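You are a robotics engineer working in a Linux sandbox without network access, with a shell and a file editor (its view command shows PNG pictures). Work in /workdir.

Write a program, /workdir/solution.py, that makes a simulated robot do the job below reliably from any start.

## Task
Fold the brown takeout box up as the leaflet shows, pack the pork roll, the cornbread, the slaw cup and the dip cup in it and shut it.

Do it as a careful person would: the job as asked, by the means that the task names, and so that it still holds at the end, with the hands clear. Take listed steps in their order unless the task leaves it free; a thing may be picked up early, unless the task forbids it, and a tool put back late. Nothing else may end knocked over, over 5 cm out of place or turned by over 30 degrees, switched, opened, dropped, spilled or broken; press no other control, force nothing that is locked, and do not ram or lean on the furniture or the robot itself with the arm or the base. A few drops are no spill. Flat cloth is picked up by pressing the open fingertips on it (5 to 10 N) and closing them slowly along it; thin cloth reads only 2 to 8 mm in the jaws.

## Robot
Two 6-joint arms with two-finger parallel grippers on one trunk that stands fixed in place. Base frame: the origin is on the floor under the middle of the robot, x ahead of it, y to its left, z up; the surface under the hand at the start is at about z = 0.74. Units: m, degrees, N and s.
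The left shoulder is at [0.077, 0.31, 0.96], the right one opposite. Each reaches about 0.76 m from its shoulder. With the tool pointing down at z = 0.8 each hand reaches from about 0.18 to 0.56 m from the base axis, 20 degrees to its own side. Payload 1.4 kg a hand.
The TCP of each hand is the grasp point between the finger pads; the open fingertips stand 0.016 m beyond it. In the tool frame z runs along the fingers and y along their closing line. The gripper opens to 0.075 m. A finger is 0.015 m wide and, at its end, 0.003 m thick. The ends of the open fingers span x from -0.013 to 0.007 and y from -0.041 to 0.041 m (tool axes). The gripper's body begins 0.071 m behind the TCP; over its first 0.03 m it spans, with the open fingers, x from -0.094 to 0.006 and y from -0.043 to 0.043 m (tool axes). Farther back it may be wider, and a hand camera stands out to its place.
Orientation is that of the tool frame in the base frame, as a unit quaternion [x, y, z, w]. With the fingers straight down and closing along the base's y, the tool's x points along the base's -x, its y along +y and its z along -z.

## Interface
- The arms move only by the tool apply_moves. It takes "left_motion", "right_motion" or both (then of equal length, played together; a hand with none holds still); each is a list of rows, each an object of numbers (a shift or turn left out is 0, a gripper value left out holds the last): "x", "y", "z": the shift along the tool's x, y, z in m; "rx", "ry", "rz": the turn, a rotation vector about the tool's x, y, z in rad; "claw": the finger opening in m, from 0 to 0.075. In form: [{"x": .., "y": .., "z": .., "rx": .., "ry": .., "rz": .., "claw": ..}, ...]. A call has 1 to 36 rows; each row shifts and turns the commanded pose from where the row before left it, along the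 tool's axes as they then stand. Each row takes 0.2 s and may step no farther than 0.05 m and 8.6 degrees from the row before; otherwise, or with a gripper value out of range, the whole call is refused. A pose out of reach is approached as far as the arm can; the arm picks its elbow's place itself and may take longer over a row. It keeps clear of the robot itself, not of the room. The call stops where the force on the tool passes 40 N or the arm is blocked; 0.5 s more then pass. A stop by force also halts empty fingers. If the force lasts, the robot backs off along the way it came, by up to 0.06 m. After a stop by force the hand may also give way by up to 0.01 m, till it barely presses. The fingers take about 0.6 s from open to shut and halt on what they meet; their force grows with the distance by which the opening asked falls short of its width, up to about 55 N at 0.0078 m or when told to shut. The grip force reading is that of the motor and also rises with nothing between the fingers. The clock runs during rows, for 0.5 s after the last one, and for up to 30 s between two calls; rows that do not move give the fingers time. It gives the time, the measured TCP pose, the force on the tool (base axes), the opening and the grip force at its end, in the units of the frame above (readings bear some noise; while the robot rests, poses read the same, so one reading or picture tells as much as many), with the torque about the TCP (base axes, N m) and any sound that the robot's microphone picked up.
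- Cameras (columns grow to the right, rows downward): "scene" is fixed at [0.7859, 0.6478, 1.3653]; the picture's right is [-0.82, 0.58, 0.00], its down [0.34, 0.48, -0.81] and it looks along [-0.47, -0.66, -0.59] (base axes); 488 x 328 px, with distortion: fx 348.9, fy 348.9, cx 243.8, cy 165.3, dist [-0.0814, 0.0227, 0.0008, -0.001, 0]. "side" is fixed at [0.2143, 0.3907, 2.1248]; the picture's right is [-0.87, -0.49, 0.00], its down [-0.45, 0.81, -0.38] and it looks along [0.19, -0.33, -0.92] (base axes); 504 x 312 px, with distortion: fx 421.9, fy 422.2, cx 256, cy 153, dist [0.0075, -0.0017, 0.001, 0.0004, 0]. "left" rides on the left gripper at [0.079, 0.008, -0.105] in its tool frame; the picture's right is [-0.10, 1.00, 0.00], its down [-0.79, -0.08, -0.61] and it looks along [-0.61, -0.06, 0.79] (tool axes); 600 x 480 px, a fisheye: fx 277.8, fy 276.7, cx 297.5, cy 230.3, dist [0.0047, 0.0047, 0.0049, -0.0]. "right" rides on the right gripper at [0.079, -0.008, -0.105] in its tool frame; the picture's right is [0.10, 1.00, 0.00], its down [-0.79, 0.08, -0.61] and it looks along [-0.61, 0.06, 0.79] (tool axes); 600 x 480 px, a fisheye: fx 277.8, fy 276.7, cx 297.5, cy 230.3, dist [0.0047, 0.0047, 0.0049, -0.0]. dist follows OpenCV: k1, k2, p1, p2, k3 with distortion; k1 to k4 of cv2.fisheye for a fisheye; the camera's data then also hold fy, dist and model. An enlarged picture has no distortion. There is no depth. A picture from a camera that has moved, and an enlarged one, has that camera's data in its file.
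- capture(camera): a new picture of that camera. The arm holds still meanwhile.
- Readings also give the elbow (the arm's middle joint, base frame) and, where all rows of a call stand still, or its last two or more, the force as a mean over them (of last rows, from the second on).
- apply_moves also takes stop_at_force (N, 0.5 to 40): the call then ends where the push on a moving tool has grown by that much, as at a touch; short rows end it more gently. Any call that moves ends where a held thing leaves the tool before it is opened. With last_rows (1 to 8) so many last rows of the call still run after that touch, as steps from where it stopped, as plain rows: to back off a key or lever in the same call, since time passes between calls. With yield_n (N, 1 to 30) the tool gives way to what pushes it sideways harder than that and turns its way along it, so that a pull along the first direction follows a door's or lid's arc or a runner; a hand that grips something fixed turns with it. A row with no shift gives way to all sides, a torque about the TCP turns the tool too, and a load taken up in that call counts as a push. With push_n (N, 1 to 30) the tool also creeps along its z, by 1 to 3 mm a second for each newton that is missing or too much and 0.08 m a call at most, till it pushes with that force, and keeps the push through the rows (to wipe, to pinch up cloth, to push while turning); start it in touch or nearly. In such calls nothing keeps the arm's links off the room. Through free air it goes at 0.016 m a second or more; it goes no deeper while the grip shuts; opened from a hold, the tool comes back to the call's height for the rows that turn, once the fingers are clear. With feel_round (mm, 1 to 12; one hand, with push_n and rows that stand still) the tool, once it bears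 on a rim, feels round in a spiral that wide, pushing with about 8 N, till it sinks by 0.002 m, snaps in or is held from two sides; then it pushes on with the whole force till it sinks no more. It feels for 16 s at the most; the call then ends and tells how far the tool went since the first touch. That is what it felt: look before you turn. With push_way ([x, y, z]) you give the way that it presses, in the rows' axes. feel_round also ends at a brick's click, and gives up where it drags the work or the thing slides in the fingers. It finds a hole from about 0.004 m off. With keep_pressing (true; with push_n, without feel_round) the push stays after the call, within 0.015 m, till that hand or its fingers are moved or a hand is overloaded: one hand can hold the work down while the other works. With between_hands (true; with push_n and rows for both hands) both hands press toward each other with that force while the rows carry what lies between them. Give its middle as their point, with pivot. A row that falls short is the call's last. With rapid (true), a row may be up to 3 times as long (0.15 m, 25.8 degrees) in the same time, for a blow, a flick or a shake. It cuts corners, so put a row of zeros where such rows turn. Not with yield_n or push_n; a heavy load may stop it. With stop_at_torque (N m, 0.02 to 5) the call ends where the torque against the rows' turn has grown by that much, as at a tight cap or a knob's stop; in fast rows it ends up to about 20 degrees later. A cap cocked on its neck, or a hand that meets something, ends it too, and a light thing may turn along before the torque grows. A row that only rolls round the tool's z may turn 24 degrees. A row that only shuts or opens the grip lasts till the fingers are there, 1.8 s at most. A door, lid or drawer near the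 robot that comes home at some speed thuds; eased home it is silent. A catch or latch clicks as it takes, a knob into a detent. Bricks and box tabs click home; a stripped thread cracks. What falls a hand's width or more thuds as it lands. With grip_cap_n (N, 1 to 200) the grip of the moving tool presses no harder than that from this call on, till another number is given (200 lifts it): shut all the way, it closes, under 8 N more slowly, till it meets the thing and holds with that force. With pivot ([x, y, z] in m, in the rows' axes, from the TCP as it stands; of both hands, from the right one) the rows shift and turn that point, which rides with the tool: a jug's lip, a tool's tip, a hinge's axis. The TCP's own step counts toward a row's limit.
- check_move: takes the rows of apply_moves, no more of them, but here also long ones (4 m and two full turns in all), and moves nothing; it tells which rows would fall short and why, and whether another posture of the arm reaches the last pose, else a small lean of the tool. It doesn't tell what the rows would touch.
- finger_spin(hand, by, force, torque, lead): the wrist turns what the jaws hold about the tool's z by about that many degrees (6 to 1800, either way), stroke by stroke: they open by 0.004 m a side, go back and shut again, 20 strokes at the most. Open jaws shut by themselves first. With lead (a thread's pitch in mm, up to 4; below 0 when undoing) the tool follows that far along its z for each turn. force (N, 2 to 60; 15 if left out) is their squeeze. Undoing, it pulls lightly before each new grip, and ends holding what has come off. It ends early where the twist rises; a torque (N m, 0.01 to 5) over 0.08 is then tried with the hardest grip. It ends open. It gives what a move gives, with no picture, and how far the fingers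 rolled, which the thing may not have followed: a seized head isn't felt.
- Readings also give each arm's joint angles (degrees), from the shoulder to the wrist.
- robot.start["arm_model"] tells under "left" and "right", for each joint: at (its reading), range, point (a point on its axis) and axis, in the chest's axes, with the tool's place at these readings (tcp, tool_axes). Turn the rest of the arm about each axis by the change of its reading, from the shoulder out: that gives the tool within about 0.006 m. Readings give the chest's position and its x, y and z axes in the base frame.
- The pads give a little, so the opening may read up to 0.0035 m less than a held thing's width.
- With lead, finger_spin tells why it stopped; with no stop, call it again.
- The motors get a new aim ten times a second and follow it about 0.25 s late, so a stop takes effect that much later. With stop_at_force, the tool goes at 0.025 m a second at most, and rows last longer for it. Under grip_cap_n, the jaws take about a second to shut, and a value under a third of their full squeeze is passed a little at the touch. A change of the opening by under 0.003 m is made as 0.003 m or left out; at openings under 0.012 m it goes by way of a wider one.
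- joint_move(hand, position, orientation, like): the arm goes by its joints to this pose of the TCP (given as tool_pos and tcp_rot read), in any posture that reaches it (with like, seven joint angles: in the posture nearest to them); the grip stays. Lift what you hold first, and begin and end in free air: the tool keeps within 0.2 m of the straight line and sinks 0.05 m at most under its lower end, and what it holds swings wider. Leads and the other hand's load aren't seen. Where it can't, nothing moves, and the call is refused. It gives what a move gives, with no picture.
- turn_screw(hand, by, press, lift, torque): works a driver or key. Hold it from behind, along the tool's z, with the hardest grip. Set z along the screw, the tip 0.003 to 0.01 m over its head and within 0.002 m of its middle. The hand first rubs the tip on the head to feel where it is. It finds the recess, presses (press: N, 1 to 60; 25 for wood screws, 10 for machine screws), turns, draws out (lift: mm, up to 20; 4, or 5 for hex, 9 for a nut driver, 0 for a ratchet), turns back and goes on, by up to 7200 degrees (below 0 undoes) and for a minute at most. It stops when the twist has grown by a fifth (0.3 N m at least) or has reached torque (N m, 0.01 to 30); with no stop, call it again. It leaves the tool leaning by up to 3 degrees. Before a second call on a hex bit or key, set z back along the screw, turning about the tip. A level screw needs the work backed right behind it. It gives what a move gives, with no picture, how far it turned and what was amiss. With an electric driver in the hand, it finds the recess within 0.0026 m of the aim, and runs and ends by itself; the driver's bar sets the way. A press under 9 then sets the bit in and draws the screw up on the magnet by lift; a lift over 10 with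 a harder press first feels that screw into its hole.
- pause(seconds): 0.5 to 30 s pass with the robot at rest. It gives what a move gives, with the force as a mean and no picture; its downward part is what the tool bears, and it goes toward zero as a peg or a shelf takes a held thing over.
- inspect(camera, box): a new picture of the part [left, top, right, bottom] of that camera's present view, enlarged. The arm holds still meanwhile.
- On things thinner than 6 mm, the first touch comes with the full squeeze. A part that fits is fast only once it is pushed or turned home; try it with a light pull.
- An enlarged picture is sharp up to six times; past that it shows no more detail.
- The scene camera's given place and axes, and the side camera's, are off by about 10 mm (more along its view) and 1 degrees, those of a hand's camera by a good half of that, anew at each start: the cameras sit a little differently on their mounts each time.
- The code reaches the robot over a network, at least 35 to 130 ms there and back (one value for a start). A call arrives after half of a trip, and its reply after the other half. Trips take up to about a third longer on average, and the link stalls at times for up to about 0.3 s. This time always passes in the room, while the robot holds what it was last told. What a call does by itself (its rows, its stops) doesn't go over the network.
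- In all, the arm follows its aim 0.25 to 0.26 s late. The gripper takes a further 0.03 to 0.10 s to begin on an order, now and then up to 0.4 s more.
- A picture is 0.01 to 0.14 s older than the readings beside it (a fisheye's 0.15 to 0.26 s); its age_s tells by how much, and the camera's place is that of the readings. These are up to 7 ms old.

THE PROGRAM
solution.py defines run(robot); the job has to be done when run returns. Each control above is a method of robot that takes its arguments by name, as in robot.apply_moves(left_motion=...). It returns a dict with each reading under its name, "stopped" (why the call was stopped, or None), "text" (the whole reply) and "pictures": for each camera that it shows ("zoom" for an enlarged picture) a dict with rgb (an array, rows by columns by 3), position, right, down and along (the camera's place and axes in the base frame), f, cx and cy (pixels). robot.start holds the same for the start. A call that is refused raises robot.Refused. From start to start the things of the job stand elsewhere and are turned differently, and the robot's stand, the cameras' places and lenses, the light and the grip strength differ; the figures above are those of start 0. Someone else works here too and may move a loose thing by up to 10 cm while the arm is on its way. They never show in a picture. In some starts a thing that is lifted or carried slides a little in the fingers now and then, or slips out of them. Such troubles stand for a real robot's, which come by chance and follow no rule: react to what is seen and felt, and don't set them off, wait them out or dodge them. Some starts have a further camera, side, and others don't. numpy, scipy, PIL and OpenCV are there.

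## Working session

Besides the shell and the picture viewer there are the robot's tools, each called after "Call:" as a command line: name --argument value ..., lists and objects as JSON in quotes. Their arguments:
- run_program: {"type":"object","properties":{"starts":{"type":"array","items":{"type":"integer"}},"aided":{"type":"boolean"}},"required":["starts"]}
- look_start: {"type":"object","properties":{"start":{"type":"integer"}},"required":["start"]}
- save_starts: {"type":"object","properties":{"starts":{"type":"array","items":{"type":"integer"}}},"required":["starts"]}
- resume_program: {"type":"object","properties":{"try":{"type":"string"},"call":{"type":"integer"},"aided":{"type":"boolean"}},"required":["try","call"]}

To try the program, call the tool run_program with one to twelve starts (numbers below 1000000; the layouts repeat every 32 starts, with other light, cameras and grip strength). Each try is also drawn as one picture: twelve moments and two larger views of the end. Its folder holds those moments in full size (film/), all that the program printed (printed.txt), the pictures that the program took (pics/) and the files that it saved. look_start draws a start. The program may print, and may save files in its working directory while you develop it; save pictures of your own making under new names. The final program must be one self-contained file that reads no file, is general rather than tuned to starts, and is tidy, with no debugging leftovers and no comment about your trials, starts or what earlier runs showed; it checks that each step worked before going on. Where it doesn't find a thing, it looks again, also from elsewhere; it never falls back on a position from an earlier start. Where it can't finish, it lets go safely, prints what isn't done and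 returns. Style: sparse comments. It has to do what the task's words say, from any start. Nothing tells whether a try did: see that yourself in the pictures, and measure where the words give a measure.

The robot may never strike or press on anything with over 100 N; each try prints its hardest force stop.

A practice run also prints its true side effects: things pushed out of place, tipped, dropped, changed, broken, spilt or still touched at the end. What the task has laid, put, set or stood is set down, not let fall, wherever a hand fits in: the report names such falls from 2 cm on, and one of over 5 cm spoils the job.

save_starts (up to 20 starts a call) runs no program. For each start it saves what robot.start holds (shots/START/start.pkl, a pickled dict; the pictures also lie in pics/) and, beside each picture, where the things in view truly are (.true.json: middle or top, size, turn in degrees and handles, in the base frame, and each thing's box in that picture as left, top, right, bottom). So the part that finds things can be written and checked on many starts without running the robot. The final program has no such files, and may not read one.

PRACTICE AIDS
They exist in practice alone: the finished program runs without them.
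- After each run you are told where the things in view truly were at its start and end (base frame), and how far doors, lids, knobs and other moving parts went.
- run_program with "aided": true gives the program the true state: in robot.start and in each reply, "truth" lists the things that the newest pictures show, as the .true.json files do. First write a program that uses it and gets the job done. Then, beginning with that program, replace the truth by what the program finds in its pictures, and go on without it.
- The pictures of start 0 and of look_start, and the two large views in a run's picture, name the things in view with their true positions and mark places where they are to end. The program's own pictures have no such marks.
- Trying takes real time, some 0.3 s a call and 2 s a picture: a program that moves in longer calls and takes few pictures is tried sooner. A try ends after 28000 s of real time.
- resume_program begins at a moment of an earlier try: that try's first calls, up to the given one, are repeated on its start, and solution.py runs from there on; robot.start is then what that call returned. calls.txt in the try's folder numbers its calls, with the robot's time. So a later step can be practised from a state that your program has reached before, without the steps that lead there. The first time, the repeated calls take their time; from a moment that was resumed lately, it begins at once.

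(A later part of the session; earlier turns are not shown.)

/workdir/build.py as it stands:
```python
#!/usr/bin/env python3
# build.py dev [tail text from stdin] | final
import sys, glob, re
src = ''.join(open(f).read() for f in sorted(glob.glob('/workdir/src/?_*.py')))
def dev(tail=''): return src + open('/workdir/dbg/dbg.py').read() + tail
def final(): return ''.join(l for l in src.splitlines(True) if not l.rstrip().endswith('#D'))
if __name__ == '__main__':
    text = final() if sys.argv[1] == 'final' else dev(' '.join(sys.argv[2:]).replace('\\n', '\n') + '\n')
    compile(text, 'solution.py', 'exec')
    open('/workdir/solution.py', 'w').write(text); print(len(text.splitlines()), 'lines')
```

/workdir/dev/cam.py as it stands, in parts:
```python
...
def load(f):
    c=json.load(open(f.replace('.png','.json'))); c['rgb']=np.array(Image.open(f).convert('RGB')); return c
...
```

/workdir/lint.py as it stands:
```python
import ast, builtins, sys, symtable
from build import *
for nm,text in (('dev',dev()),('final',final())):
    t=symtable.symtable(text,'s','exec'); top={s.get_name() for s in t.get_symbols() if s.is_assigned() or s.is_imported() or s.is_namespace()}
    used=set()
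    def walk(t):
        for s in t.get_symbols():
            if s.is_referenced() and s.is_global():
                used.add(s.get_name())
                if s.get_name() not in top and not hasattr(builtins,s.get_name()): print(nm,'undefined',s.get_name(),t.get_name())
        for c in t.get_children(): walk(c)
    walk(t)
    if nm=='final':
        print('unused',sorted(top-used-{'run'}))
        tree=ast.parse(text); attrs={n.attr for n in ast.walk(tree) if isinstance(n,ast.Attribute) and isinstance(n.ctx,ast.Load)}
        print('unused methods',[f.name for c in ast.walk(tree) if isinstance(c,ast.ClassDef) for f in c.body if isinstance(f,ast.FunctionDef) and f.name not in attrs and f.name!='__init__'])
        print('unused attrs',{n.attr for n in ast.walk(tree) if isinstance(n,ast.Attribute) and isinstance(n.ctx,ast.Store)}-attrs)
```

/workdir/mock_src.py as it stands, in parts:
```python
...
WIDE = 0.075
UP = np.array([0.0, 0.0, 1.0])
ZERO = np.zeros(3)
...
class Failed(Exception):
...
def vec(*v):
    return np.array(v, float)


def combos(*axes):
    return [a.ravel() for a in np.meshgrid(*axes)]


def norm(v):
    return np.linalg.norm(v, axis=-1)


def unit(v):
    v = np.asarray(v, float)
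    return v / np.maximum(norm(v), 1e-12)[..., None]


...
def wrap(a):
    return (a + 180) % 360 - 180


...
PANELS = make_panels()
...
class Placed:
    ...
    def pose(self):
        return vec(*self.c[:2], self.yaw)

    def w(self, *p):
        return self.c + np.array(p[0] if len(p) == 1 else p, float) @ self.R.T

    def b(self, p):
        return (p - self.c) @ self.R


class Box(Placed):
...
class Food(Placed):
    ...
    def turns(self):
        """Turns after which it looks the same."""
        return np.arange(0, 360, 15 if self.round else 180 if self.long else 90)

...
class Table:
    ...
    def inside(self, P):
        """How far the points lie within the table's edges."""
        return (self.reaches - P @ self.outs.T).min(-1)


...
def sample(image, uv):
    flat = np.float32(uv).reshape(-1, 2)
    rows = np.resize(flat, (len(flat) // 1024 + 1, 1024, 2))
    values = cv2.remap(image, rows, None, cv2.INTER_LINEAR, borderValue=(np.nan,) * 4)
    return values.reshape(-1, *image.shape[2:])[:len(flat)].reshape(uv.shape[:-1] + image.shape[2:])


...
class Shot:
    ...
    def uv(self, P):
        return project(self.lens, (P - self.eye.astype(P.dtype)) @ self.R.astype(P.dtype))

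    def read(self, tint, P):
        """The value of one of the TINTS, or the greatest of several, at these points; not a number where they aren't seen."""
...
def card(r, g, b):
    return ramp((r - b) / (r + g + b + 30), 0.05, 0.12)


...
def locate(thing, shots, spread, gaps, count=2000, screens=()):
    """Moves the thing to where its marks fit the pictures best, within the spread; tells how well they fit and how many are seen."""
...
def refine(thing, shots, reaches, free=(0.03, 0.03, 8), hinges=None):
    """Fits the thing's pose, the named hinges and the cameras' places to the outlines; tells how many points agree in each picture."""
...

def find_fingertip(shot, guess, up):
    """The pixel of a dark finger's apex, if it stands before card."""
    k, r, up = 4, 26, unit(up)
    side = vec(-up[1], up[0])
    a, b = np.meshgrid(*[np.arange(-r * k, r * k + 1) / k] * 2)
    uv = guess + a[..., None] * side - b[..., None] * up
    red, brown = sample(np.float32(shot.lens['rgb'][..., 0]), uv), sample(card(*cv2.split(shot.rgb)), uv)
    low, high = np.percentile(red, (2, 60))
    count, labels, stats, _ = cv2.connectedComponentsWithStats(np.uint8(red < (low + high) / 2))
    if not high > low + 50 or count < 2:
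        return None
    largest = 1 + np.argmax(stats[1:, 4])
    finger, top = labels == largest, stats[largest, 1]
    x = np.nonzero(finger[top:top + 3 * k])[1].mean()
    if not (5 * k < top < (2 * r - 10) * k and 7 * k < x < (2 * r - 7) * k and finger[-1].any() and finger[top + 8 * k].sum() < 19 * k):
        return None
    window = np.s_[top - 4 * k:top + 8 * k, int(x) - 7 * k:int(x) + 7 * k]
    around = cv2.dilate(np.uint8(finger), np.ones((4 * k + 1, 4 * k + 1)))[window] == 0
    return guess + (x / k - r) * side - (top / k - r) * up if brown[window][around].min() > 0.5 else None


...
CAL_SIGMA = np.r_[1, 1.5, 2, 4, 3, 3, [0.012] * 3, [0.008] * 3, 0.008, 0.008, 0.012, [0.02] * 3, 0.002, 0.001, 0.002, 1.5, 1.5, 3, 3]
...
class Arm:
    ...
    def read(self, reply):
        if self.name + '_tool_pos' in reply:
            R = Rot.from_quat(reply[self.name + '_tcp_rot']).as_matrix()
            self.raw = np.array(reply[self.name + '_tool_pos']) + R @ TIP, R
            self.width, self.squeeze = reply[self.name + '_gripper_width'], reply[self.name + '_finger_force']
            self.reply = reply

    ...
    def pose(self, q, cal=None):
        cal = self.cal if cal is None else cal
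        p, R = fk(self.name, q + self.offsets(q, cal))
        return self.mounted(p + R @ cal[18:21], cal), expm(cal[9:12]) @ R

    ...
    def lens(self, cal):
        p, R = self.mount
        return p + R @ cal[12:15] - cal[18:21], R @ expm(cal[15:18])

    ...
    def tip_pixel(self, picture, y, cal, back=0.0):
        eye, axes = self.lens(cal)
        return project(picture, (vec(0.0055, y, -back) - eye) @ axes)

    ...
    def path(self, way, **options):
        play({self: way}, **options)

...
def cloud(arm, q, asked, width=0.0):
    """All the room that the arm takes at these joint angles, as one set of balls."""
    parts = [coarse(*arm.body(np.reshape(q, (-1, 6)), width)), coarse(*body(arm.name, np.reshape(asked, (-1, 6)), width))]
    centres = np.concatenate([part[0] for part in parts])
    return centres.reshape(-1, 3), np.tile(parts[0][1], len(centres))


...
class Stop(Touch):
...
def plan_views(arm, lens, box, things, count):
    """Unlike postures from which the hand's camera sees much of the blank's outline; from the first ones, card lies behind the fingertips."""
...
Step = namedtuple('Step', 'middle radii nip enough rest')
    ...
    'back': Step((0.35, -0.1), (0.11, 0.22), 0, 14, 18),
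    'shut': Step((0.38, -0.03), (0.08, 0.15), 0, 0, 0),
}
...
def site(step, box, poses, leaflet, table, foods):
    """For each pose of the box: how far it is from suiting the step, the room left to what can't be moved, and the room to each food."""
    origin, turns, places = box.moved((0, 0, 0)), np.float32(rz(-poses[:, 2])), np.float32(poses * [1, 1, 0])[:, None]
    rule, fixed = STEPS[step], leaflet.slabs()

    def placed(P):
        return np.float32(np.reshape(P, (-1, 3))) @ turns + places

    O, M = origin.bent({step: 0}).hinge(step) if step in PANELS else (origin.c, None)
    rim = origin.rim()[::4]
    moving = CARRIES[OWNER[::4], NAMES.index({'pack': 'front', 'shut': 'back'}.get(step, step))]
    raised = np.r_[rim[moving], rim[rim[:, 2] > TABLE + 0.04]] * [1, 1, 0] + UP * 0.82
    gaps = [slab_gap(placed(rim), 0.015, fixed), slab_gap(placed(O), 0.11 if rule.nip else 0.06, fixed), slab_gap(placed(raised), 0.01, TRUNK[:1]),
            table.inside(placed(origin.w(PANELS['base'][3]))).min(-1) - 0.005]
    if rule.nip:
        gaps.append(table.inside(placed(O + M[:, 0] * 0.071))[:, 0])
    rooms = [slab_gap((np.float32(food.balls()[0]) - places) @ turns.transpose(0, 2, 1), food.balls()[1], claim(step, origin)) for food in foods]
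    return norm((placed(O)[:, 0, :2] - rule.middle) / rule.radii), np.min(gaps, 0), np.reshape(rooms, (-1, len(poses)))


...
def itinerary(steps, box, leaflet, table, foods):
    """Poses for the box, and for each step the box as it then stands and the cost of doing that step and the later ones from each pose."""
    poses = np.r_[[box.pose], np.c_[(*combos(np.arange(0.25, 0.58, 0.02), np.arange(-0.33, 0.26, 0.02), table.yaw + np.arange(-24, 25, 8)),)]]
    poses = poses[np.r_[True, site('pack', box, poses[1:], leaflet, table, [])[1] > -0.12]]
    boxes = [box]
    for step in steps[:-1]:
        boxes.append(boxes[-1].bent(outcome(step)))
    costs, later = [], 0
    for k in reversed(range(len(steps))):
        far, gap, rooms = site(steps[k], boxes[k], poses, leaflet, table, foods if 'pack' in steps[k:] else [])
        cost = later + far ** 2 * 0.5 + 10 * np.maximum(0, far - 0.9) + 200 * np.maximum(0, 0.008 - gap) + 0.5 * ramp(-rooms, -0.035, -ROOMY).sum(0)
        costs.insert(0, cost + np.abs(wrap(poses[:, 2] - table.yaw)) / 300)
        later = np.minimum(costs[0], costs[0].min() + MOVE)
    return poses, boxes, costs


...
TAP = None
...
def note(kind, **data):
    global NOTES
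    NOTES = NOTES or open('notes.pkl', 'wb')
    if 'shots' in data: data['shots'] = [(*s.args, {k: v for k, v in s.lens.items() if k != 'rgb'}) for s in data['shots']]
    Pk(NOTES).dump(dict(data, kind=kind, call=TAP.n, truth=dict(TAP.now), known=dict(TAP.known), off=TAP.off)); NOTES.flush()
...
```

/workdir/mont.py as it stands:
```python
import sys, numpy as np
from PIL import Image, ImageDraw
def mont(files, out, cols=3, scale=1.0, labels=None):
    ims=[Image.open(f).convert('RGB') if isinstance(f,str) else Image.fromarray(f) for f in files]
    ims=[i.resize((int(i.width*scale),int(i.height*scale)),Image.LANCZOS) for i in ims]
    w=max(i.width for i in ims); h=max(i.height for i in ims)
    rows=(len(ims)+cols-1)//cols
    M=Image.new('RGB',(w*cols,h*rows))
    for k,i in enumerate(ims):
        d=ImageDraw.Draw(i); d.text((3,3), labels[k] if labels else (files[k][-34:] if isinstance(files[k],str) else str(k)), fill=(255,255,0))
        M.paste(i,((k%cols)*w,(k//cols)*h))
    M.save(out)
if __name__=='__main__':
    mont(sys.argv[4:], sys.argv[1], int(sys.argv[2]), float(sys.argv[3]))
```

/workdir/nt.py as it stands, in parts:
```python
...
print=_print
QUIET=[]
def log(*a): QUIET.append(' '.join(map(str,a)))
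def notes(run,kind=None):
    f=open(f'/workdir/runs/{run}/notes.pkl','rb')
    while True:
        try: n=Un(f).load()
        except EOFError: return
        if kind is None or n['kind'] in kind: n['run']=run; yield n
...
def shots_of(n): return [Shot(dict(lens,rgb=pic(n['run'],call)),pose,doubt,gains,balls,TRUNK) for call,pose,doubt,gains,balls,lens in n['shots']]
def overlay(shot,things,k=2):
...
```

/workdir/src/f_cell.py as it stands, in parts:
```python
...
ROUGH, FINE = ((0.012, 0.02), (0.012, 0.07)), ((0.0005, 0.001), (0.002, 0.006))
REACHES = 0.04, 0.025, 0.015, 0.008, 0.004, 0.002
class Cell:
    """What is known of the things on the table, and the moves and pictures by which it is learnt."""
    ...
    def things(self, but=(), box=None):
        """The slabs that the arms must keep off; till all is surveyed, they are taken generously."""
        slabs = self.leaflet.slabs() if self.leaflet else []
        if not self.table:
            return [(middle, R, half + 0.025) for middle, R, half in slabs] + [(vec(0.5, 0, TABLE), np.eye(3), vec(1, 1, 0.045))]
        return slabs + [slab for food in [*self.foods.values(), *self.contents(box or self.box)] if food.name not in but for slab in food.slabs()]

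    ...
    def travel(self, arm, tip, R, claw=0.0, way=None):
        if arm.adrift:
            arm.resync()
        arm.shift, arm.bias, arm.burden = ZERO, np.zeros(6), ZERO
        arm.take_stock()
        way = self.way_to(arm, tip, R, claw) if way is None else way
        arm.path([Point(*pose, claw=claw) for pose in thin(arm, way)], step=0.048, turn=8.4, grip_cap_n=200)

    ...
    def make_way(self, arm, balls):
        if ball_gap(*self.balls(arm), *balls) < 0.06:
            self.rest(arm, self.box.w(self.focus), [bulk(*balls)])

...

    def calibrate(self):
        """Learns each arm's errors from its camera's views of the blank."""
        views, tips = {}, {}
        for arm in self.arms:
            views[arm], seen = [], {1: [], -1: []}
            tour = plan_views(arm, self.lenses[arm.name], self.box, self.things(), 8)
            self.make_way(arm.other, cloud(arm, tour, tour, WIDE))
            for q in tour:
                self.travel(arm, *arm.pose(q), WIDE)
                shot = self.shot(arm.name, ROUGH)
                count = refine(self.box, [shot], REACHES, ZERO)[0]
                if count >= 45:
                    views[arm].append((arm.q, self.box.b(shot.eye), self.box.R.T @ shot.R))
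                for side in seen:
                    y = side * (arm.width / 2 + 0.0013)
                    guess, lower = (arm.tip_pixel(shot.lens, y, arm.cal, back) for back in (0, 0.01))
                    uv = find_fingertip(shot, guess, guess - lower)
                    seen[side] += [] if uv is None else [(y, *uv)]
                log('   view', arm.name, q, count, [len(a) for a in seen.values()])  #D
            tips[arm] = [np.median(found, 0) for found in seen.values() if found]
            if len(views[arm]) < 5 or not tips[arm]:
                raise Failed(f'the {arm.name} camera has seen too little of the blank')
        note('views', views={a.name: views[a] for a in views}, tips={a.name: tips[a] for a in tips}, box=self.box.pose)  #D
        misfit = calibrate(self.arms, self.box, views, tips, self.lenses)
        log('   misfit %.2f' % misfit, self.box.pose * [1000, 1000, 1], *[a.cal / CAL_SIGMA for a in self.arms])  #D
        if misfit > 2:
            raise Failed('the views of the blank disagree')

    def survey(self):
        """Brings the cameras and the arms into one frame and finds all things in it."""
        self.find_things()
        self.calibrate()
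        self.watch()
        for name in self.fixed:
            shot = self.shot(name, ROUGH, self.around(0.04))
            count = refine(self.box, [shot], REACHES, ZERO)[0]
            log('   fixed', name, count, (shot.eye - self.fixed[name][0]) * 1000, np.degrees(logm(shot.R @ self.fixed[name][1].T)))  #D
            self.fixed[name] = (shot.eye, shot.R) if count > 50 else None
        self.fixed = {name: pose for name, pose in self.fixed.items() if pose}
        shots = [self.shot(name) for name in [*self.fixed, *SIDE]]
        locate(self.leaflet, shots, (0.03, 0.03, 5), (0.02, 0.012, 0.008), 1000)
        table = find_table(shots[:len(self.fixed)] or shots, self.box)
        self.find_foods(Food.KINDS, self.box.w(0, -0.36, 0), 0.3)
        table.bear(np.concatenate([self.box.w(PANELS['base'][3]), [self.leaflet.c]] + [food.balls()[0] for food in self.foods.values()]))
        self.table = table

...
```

```bash
cd /workdir; python3 - <<'E'
import re
def sub(f,a,b,n=1):
    s=open('src/'+f).read(); assert s.count(a)>=1,(f,a); assert n==0 or s.count(a)==n,(f,a,s.count(a)); open('src/'+f,'w').write(s.replace(a,b))
open('ed.py','w').write('''def sub(f,a,b,n=1):
    import glob
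    f=glob.glob('/workdir/src/'+f+'*.py')[0] if '/' not in f else f
    s=open(f).read(); assert s.count(a)>=1,('missing',f,a); assert n==0 or s.count(a)==n,('count',f,a,s.count(a)); open(f,'w').write(s.replace(a,b))
''')
from ed import sub
sub('e',"'shut': Step((0.38, -0.03), (0.08, 0.15), 0, 0, 0),","'shut': Step((0.41, 0.07), (0.1, 0.17), 0, 0, 0),")
sub('e',"""            table.inside(placed(origin.w(PANELS['base'][3]))).min(-1) - 0.005]""","""            table.inside(placed(origin.w(PANELS['base'][3]))).min(-1) + (0.02 if step == 'shut' else -0.005)]""")
sub('e',"""    return norm((placed(O)[:, 0, :2] - rule.middle) / rule.radii), np.min(gaps, 0), np.reshape(rooms, (-1, len(poses)))""",
"""    far = np.hypot(norm((placed(O)[:, 0, :2] - rule.middle) / rule.radii), (step == 'shut') * wrap(poses[:, 2] - 175) / 40)
    return far, np.min(gaps, 0), np.reshape(rooms, (-1, len(poses)))""")
sub('e',"""    poses = np.r_[[box.pose], np.c_[(*combos(np.arange(0.25, 0.58, 0.02), np.arange(-0.33, 0.26, 0.02), table.yaw + np.arange(-24, 25, 8)),)]]
""","""    yaws = table.yaw + np.arange(-24, max(25, wrap(181 - table.yaw)), 8)
    poses = np.r_[[box.pose], np.c_[(*combos(np.arange(0.25, 0.58, 0.02), np.arange(-0.33, 0.26, 0.02), yaws),)]]
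""")
sub('c','''def find_fingertip(shot, guess, up):''','''def find_fingertip(picture, gains, guess, up):''')
sub('c','''    red, brown = sample(np.float32(shot.lens['rgb'][..., 0]), uv), sample(card(*cv2.split(shot.rgb)), uv)
''','''    rgb = sample(np.float32(picture['rgb']), uv) * gains
    red, brown = rgb[..., 0], card(*cv2.split(cv2.GaussianBlur(rgb, (0, 0), 0.8 * k)))
''')
s=open('src/f_cell.py').read()
a=s.index('    def calibrate(self):'); b=s.index('    def survey(self):')
s=s[:a]+'''    def fingertips(self, arm, pictures):
        """The pixels of the open fingers' tips on which several pictures agree."""
        tips = []
        for y in vec(-1, 1) * (arm.width / 2 + 0.0013):
            guess, lower = (arm.tip_pixel(pictures[0], y, arm.cal, back) for back in (0, 0.01))
            found = [find_fingertip(picture, self.gains[arm.name], guess, guess - lower) for picture in pictures]
            found = np.reshape([uv for uv in found if uv is not None], (-1, 2))
            log('   tips', arm.name, guess, (found - guess).T)  #D
            found = found[(norm(found - found[:, None]) < 1.5).sum(1) > max(1, len(found) / 2)]
            tips += [(y, *np.median(found, 0))] if len(found) else []
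        return tips

    def calibrate(self):
        """Learns each arm's errors from its camera's views of the blank."""
        views, pictures, tips = ({arm: [] for arm in self.arms} for _ in range(3))
        for count in (8, 4, 4):
            for arm in [arm for arm in self.arms if len(views[arm]) < 6 or not tips[arm]]:
                tour = plan_views(arm, self.lenses[arm.name], self.box, self.things(), count)
                self.make_way(arm.other, cloud(arm, tour, tour, WIDE))
                for q in tour:
                    self.travel(arm, *arm.pose(q), WIDE)
                    shot = self.shot(arm.name, ROUGH)
                    pictures[arm].append(shot.lens)
                    if refine(self.box, [shot], REACHES, ZERO)[0] >= 45:
                        views[arm].append((arm.q, self.box.b(shot.eye), self.box.R.T @ shot.R))
            if min(map(len, views.values())) >= 4:
                calibrate(self.arms, self.box, views, tips, self.lenses)
                tips = {arm: self.fingertips(arm, pictures[arm]) for arm in self.arms}
                note('views', views={a.name: views[a] for a in views}, tips={a.name: tips[a] for a in tips}, box=self.box.pose)  #D
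                misfit = calibrate(self.arms, self.box, views, tips, self.lenses)
                log('   misfit %.2f' % misfit, [len(v) for v in views.values()], self.box.pose * [1000, 1000, 1], *[a.cal / CAL_SIGMA for a in self.arms])  #D
                if misfit < 2 and all(len(views[arm]) >= 6 and tips[arm] for arm in self.arms):
                    return
        raise Failed('the hands\\' cameras have seen too little of the blank')

'''+s[b:]
open('src/f_cell.py','w').write(s)
E
cat > t5.py <<'E'
from nt import *
for s in range(6):
    run=f'086_start{s}'; TAP=None
    class Rb: start=pickle.load(open(f'/workdir/shots/{s}/start.pkl','rb'))
    c=Cell(Rb); n=next(notes(run,['views'])); c.box=Box(*n['box']); views={a:n['views'][a.name] for a in c.arms}
    calibrate(c.arms,c.box,views,{a:[] for a in c.arms},c.lenses)
    tips={}
    for a in c.arms:
        fs=sorted(glob.glob(f'runs/{run}/pics/*_{a.name}.png'))[1:9]
        tips[a]=c.fingertips(a,[dict(c.lenses[a.name],rgb=np.array(Image.open(f).convert('RGB'))) for f in fs])
    print(s,'\n'.join(x.replace('\n',' ') for x in QUIET)); QUIET.clear()
    print(calibrate(c.arms,c.box,views,tips,c.lenses),[(a.cal/CAL_SIGMA)[18:21] for a in c.arms],[len(t) for t in tips.values()])
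E
python3 t5.py | sed 's/  */ /g'
```

```text
0 tips right [198.1 199.4] [[ 0.6 0.7 0.6 0.4] [-0.2 0.1 0. -0. ]]
 tips right [361.7 213. ] [[-1.9 -1.9 -1.9 -1.6 -1.8] [-0.2 -0.5 -0.7 -0.5 -0.5]]
 tips left [233.8 207.9] [[0.8 1.2 1.1] [0.5 0.4 0.4]]
 tips left [382.4 194.9] [[2.1 2.1 2. ] [1.5 1.5 1.5]]
0.7112203851718044 [array([-0.5, -0.2, 0.7]), array([-0. , 0.4, -0.4])] [2, 2]
1 tips right [215.6 195.2] [[ 0.1 0.2 0.4 -0. 0.3] [-0.2 -0.2 -0.4 -0.3 -0.4]]
 tips right [370.3 207.8] [[-1.1 -1.2 -1.1] [-0.4 -0.3 -0.4]]
 tips left [220. 216.7] [[-0.1 -0.3 -0.2 -0.3] [ 2.1 2. 2.1 2. ]]
 tips left [374.1 204.2] [[-1. -0.9 -0.8] [ 1.7 1.7 2. ]]
0.5236296067230428 [array([-0.3, -0.2, 0.4]), array([-0.5, -0.2, -0.1])] [2, 2]
2 tips right [212.4 201.6] [[0.5 0.8 0.7 0.6 0.6 0.6] [0.8 0.9 1.1 1.1 0.8 0.8]]
 tips right [361.7 213.7] [[-0.5 -0.3 -0.3 -0.4] [ 1.7 2. 1.7 1.7]]
 tips left [212.3 230.2] [[ 2.5 2.3 2.5] [-0.4 0.1 -0.1]]
 tips left [383.5 216.9] [[1.8 1.8 1.8] [0.6 0.6 0.6]]
0.511857240897492 [array([-0.5, -0.2, 0.1]), array([-0.3, 0.7, 0.2])] [2, 2]
3 tips right [224.4 192. ] [[ 0.8 0.4 0.9 7.4 0.8 0.5 0.7] [-1. -1.2 -1. 1.8 -1. -1.1 -1. ]]
 tips right [369.2 203.9] [[-0.8 -0.6 -0.6 -0.5] [-0.5 -0.6 -0.6 -0.6]]
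 tips left [229. 198.1] [[ 1.5 1.7 1.7 1.5] [-2.6 -2.3 -2.6 -2.7]]
 tips left [378.5 185.7] [[ 1. 1. 1.2 1.3] [-1.9 -1.6 -1.7 -1.7]]
0.6003735642528749 [array([-0.2, -0.1, 0.5]), array([0.3, 0.5, 0.4])] [2, 2]
4 tips right [219.7 202.8] [[ 1.2 0.8 1.1 1.1 0.9 0.7] [-2.2 -2.7 -2.3 -2.2 -2.6 -2.7]]
 tips right [371.6 216.3] [[-1.8 -1.8 -1.9] [-3.3 -3.6 -3.6]]
 tips left [226.2 202.9] [[ 2.9 2.8 2.8 2.6 2.8] [-1.3 -1.1 -1.3 -0.9 -1.3]]
 tips left [373.5 189.7] [[ 1.1 1.1 1. 1. ] [-0.8 -0.5 -0.5 -0.5]]
0.5789476018282758 [array([-0.1, 0.1, 1.2]), array([-0.3, 0.8, 0.7])] [2, 2]
5 tips right [216.7 188.5] [[0.5 0.5 0.6 0.7 0.7 0.4 0.6] [1.1 0.8 1.1 0.9 0.9 1. 0.8]]
 tips right [378.5 202.5] [[0.9 1. 1.1 1. ] [0.7 0.9 0.6 0.7]]
 tips left [224.3 204.9] [[-2.1 -2.2 -1.9] [ 3.2 3.2 3.5]]
 tips left [364.9 193. ] [[-2.6 -2.4 -2.5 -2.4] [ 0.8 0.7 0.7 0.7]]
0.6916465977879066 [array([-0.1, 0.4, -0.2]), array([-0.4, -0.4, -0.2])] [2, 2]
```

```bash
cd /workdir; python3 - <<'E'
from ed import sub
sub('c',"k, r, up = 4, 26, unit(up)","k, r, up = 4, 20, unit(up)")
E
python3 t5.py | grep -v tips; python3 - <<'E'
from nt import *
ims=[]
for s in (0,1,3):
  for n in notes(f'086_start{s}',['food']):
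    if n['name'] in (('dip cup',) if s<3 else ('pork roll','slaw cup')):
        f=n['found']
        for sh in shots_of(n):
            im=overlay(sh,[(f,(0,255,255))],3); u,v=(sh.uv(f.c+UP*.02)*3).astype(int); im=cv2.copyMakeBorder(im,900,900,900,900,0)
            ims.append(im[max(0,v+790):max(220,v+1010),max(0,u+790):max(220,u+1010)])
            print(s,n['name'],'%.2f %.0f'%locate(copy.copy(f),[sh],(0.006,0.006,5),(0.007,0.005),300))
mont([i if i.size else np.zeros((9,9,3),np.uint8) for i in ims],'m.png',4,1)
E
```

```text
0.711175238353435 [array([-0.5, -0.3,  0.7]), array([-0. ,  0.4, -0.4])] [2, 2]
0.523471055005344 [array([-0.3, -0.2,  0.4]), array([-0.5, -0.2, -0.1])] [2, 2]
0.5121178865745327 [array([-0.5, -0.1,  0.1]), array([-0.3,  0.7,  0.2])] [2, 2]
0.6007286432435643 [array([-0.1, -0.1,  0.5]), array([0.3, 0.5, 0.4])] [2, 2]
0.5784823901236918 [array([-0.1,  0.1,  1.3]), array([-0.3,  0.8,  0.7])] [2, 2]
0.6917551720926618 [array([-0.1,  0.4, -0.2]), array([-0.4, -0.4, -0.2])] [2, 2]
0 dip cup -0.22 76
0 dip cup 0.00 0
0 dip cup -0.10 76
0 dip cup 0.00 0
1 dip cup -0.24 76
1 dip cup -0.24 76
1 dip cup -0.21 76
1 dip cup 0.04 76Traceback (most recent call last):
  File "<stdin>", line 7, in <module>
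  File "/workdir/nt.py", line 18, in shots_of
    def shots_of(n): return [Shot(dict(lens,rgb=pic(n['run'],call)),pose,doubt,gains,balls,TRUNK) for call,pose,doubt,gains,balls,lens in n['shots']]
                                                ~~~^^^^^^^^^^^^^^^
  File "/workdir/nt.py", line 17, in pic
    def pic(run,call): return np.array(Image.open(glob.glob(f'/workdir/runs/{run}/pics/{call:03d}_*.png')[0]).convert('RGB'))
                                                  ~~~~~~~~~~~~~~~~~~~~~~~~~~~~~~~~~~~~~~~~~~~~~~~~~~~~~~~^^^
IndexError: list index out of range
```

View /workdir/m.png

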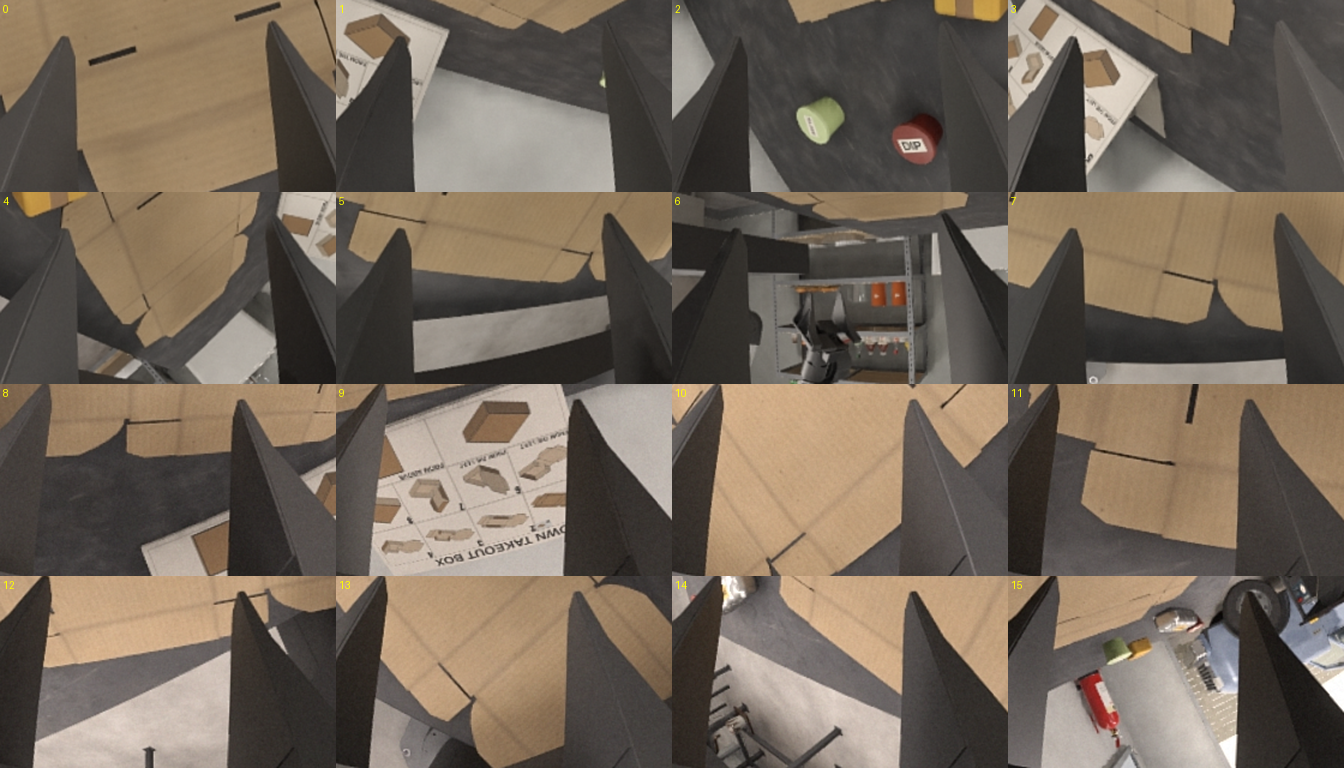

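```bash
cd /workdir; ls runs/086_start3/pics | grep png | tr '\n' ' '; grep -E 'capture|inspect' runs/086_start3/calls.txt | tr '\n' ' '; cat runs/086_start3/pics/$(ls runs/086_start3/pics | grep zoom.json | head -1); ls -la runs/086_start3
```

```text
000_left.png 000_right.png 000_scene.png 000_side.png 004_right.png 007_right.png 009_right.png 012_right.png 014_right.png 017_right.png 019_right.png 022_right.png 026_left.png 028_left.png 031_left.png 033_left.png 036_left.png 039_left.png 041_left.png 044_left.png 047_zoom.png 048_zoom.png 049_scene.png 050_side.png 051_left.png 052_right.png 056_zoom.png 057_zoom.png 058_right.png 059_left.png 3 9.1 s capture 5 12.5 s capture 7 14.9 s capture 9 19.6 s capture 11 22.9 s capture 13 26.1 s capture 15 28.8 s capture 17 32.9 s capture 20 40.7 s capture 22 43.0 s capture 24 47.0 s capture 26 50.1 s capture 28 53.2 s capture 30 60.1 s capture 32 62.2 s capture 34 65.3 s capture 36 70.4 s inspect 37 70.6 s inspect 38 70.7 s capture 39 70.9 s capture 40 71.0 s capture 41 71.2 s capture 44 77.9 s inspect 45 78.0 s inspect 46 78.1 s capture 47 78.2 s capture {"position": [0.9475, -0.0925, 1.6361], "right": [0.0785, 0.9969, 0.0], "down": [0.8136, -0.064, -0.5779], "along": [-0.5761, 0.0453, -0.8161], "f": 685.9, "cx": 337.6, "cy": 166.4, "age_s": 0.08}total 1732
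drwxr-xr-x  4 agent agent    4096 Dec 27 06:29 .
drwxr-xr-x 98 agent agent    4096 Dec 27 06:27 ..
-rw-r--r--  1 agent agent     918 Jan  1  1970 calls.txt
-rw-r--r--  1 agent agent   13605 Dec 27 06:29 ck_47.pkl
drwxr-xr-x  2 agent agent    4096 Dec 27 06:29 film
-rw-r--r--  1 agent agent 1491771 Jan  1  1970 film.png
-rw-r--r--  1 agent agent    1724 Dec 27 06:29 log.txt
-rw-r--r--  1 agent agent   98595 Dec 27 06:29 notes.pkl
drwxr-xr-x  2 agent agent    4096 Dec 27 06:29 pics
-rw-r--r--  1 agent agent       0 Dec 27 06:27 printed.txt
-rw-r--r--  1 agent agent  134483 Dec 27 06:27 solution.py
```

```bash
cd /workdir; python3 - <<'E'
from ed import sub
sub('/workdir/nt.py',"""def pic(run,call): return np.array(Image.open(glob.glob(f'/workdir/runs/{run}/pics/{call:03d}_*.png')[0]).convert('RGB'))""",
"""import functools
@functools.cache
def picmap(run):
    calls=[int(l.split()[0]) for l in open(f'/workdir/runs/{run}/calls.txt') if 'capture' in l or 'inspect' in l]
    fs=sorted([f for f in glob.glob(f'/workdir/runs/{run}/pics/*.png') if '/000_' not in f],key=lambda f:int(os.path.basename(f).split('_')[0]))
    return dict(zip(calls[::-1],fs[::-1]))
def pic(run,call): return np.array(Image.open(picmap(run)[call]).convert('RGB'))
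def crop(sh,things,P,k=3,half=110):
    im=overlay(sh,things,k); u,v=(sh.uv(P)*k).astype(int)
    return cv2.getRectSubPix(im,(2*half,2*half),(float(u),float(v)))""")
E
python3 - <<'E'
from nt import *
ims=[]
for s in (0,1,3):
  for n in notes(f'086_start{s}',['food']):
    if n['name'] in (('dip cup',) if s<3 else ('pork roll','slaw cup')):
        f=n['found']
        for sh in shots_of(n):
            ims.append(crop(sh,[(f,(0,255,255))],f.c+UP*.02))
            print(s,n['name'],'%.2f %.0f'%locate(copy.copy(f),[sh],(0.006,0.006,5),(0.007,0.005),300))
mont(ims,'m.png',4,1)
E
```

```text
0 dip cup 0.92 76
0 dip cup 0.00 0
0 dip cup 0.29 76
0 dip cup 1.00 6
1 dip cup 0.91 74
1 dip cup 0.55 76
1 dip cup 0.14 76
1 dip cup 0.88 76
3 slaw cup 0.86 76
3 slaw cup 0.76 76
3 slaw cup 0.28 76
3 slaw cup 0.51 65
3 pork roll 0.44 91
3 pork roll 0.32 91
3 pork roll 0.79 91
3 pork roll 0.81 91
```

View /workdir/m.png

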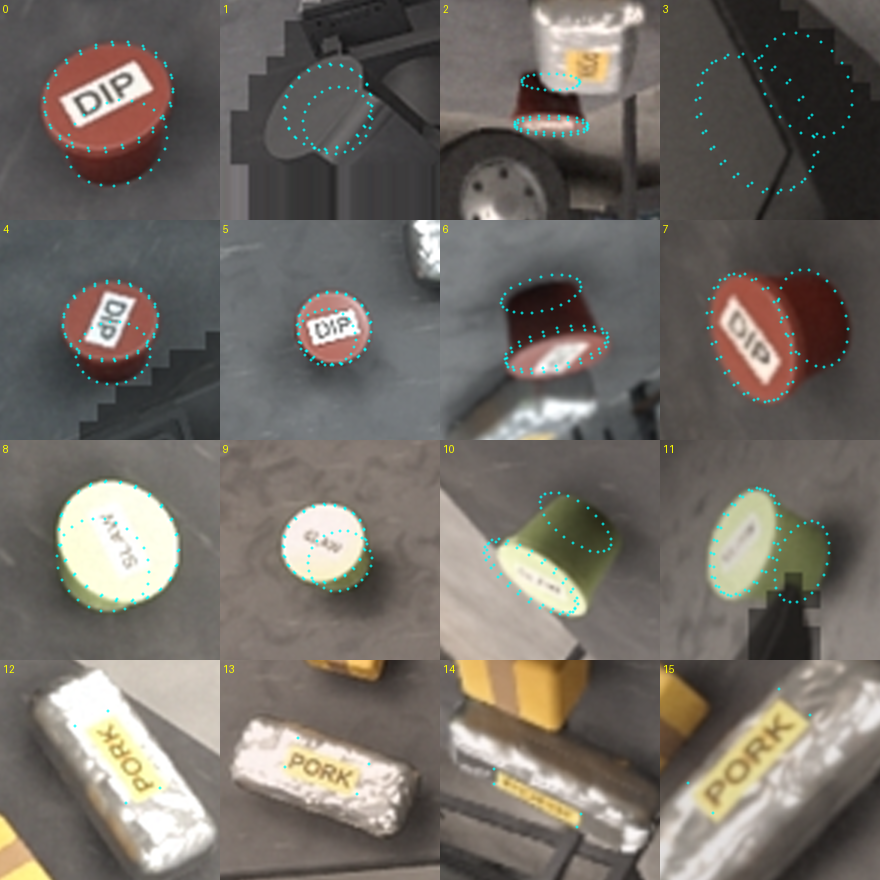

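```bash
cd /workdir; python3 - <<'E'
from ed import sub
sub('c',"else kind.turns()[1] / 2, (0.45, None)","else kind.turns()[1] / 2, (0.38, None)")
E
./build.py dev "TRIES = 3\nHALT = lambda job, step: TAP.t > 1300"
```

```text
2697 lines
```

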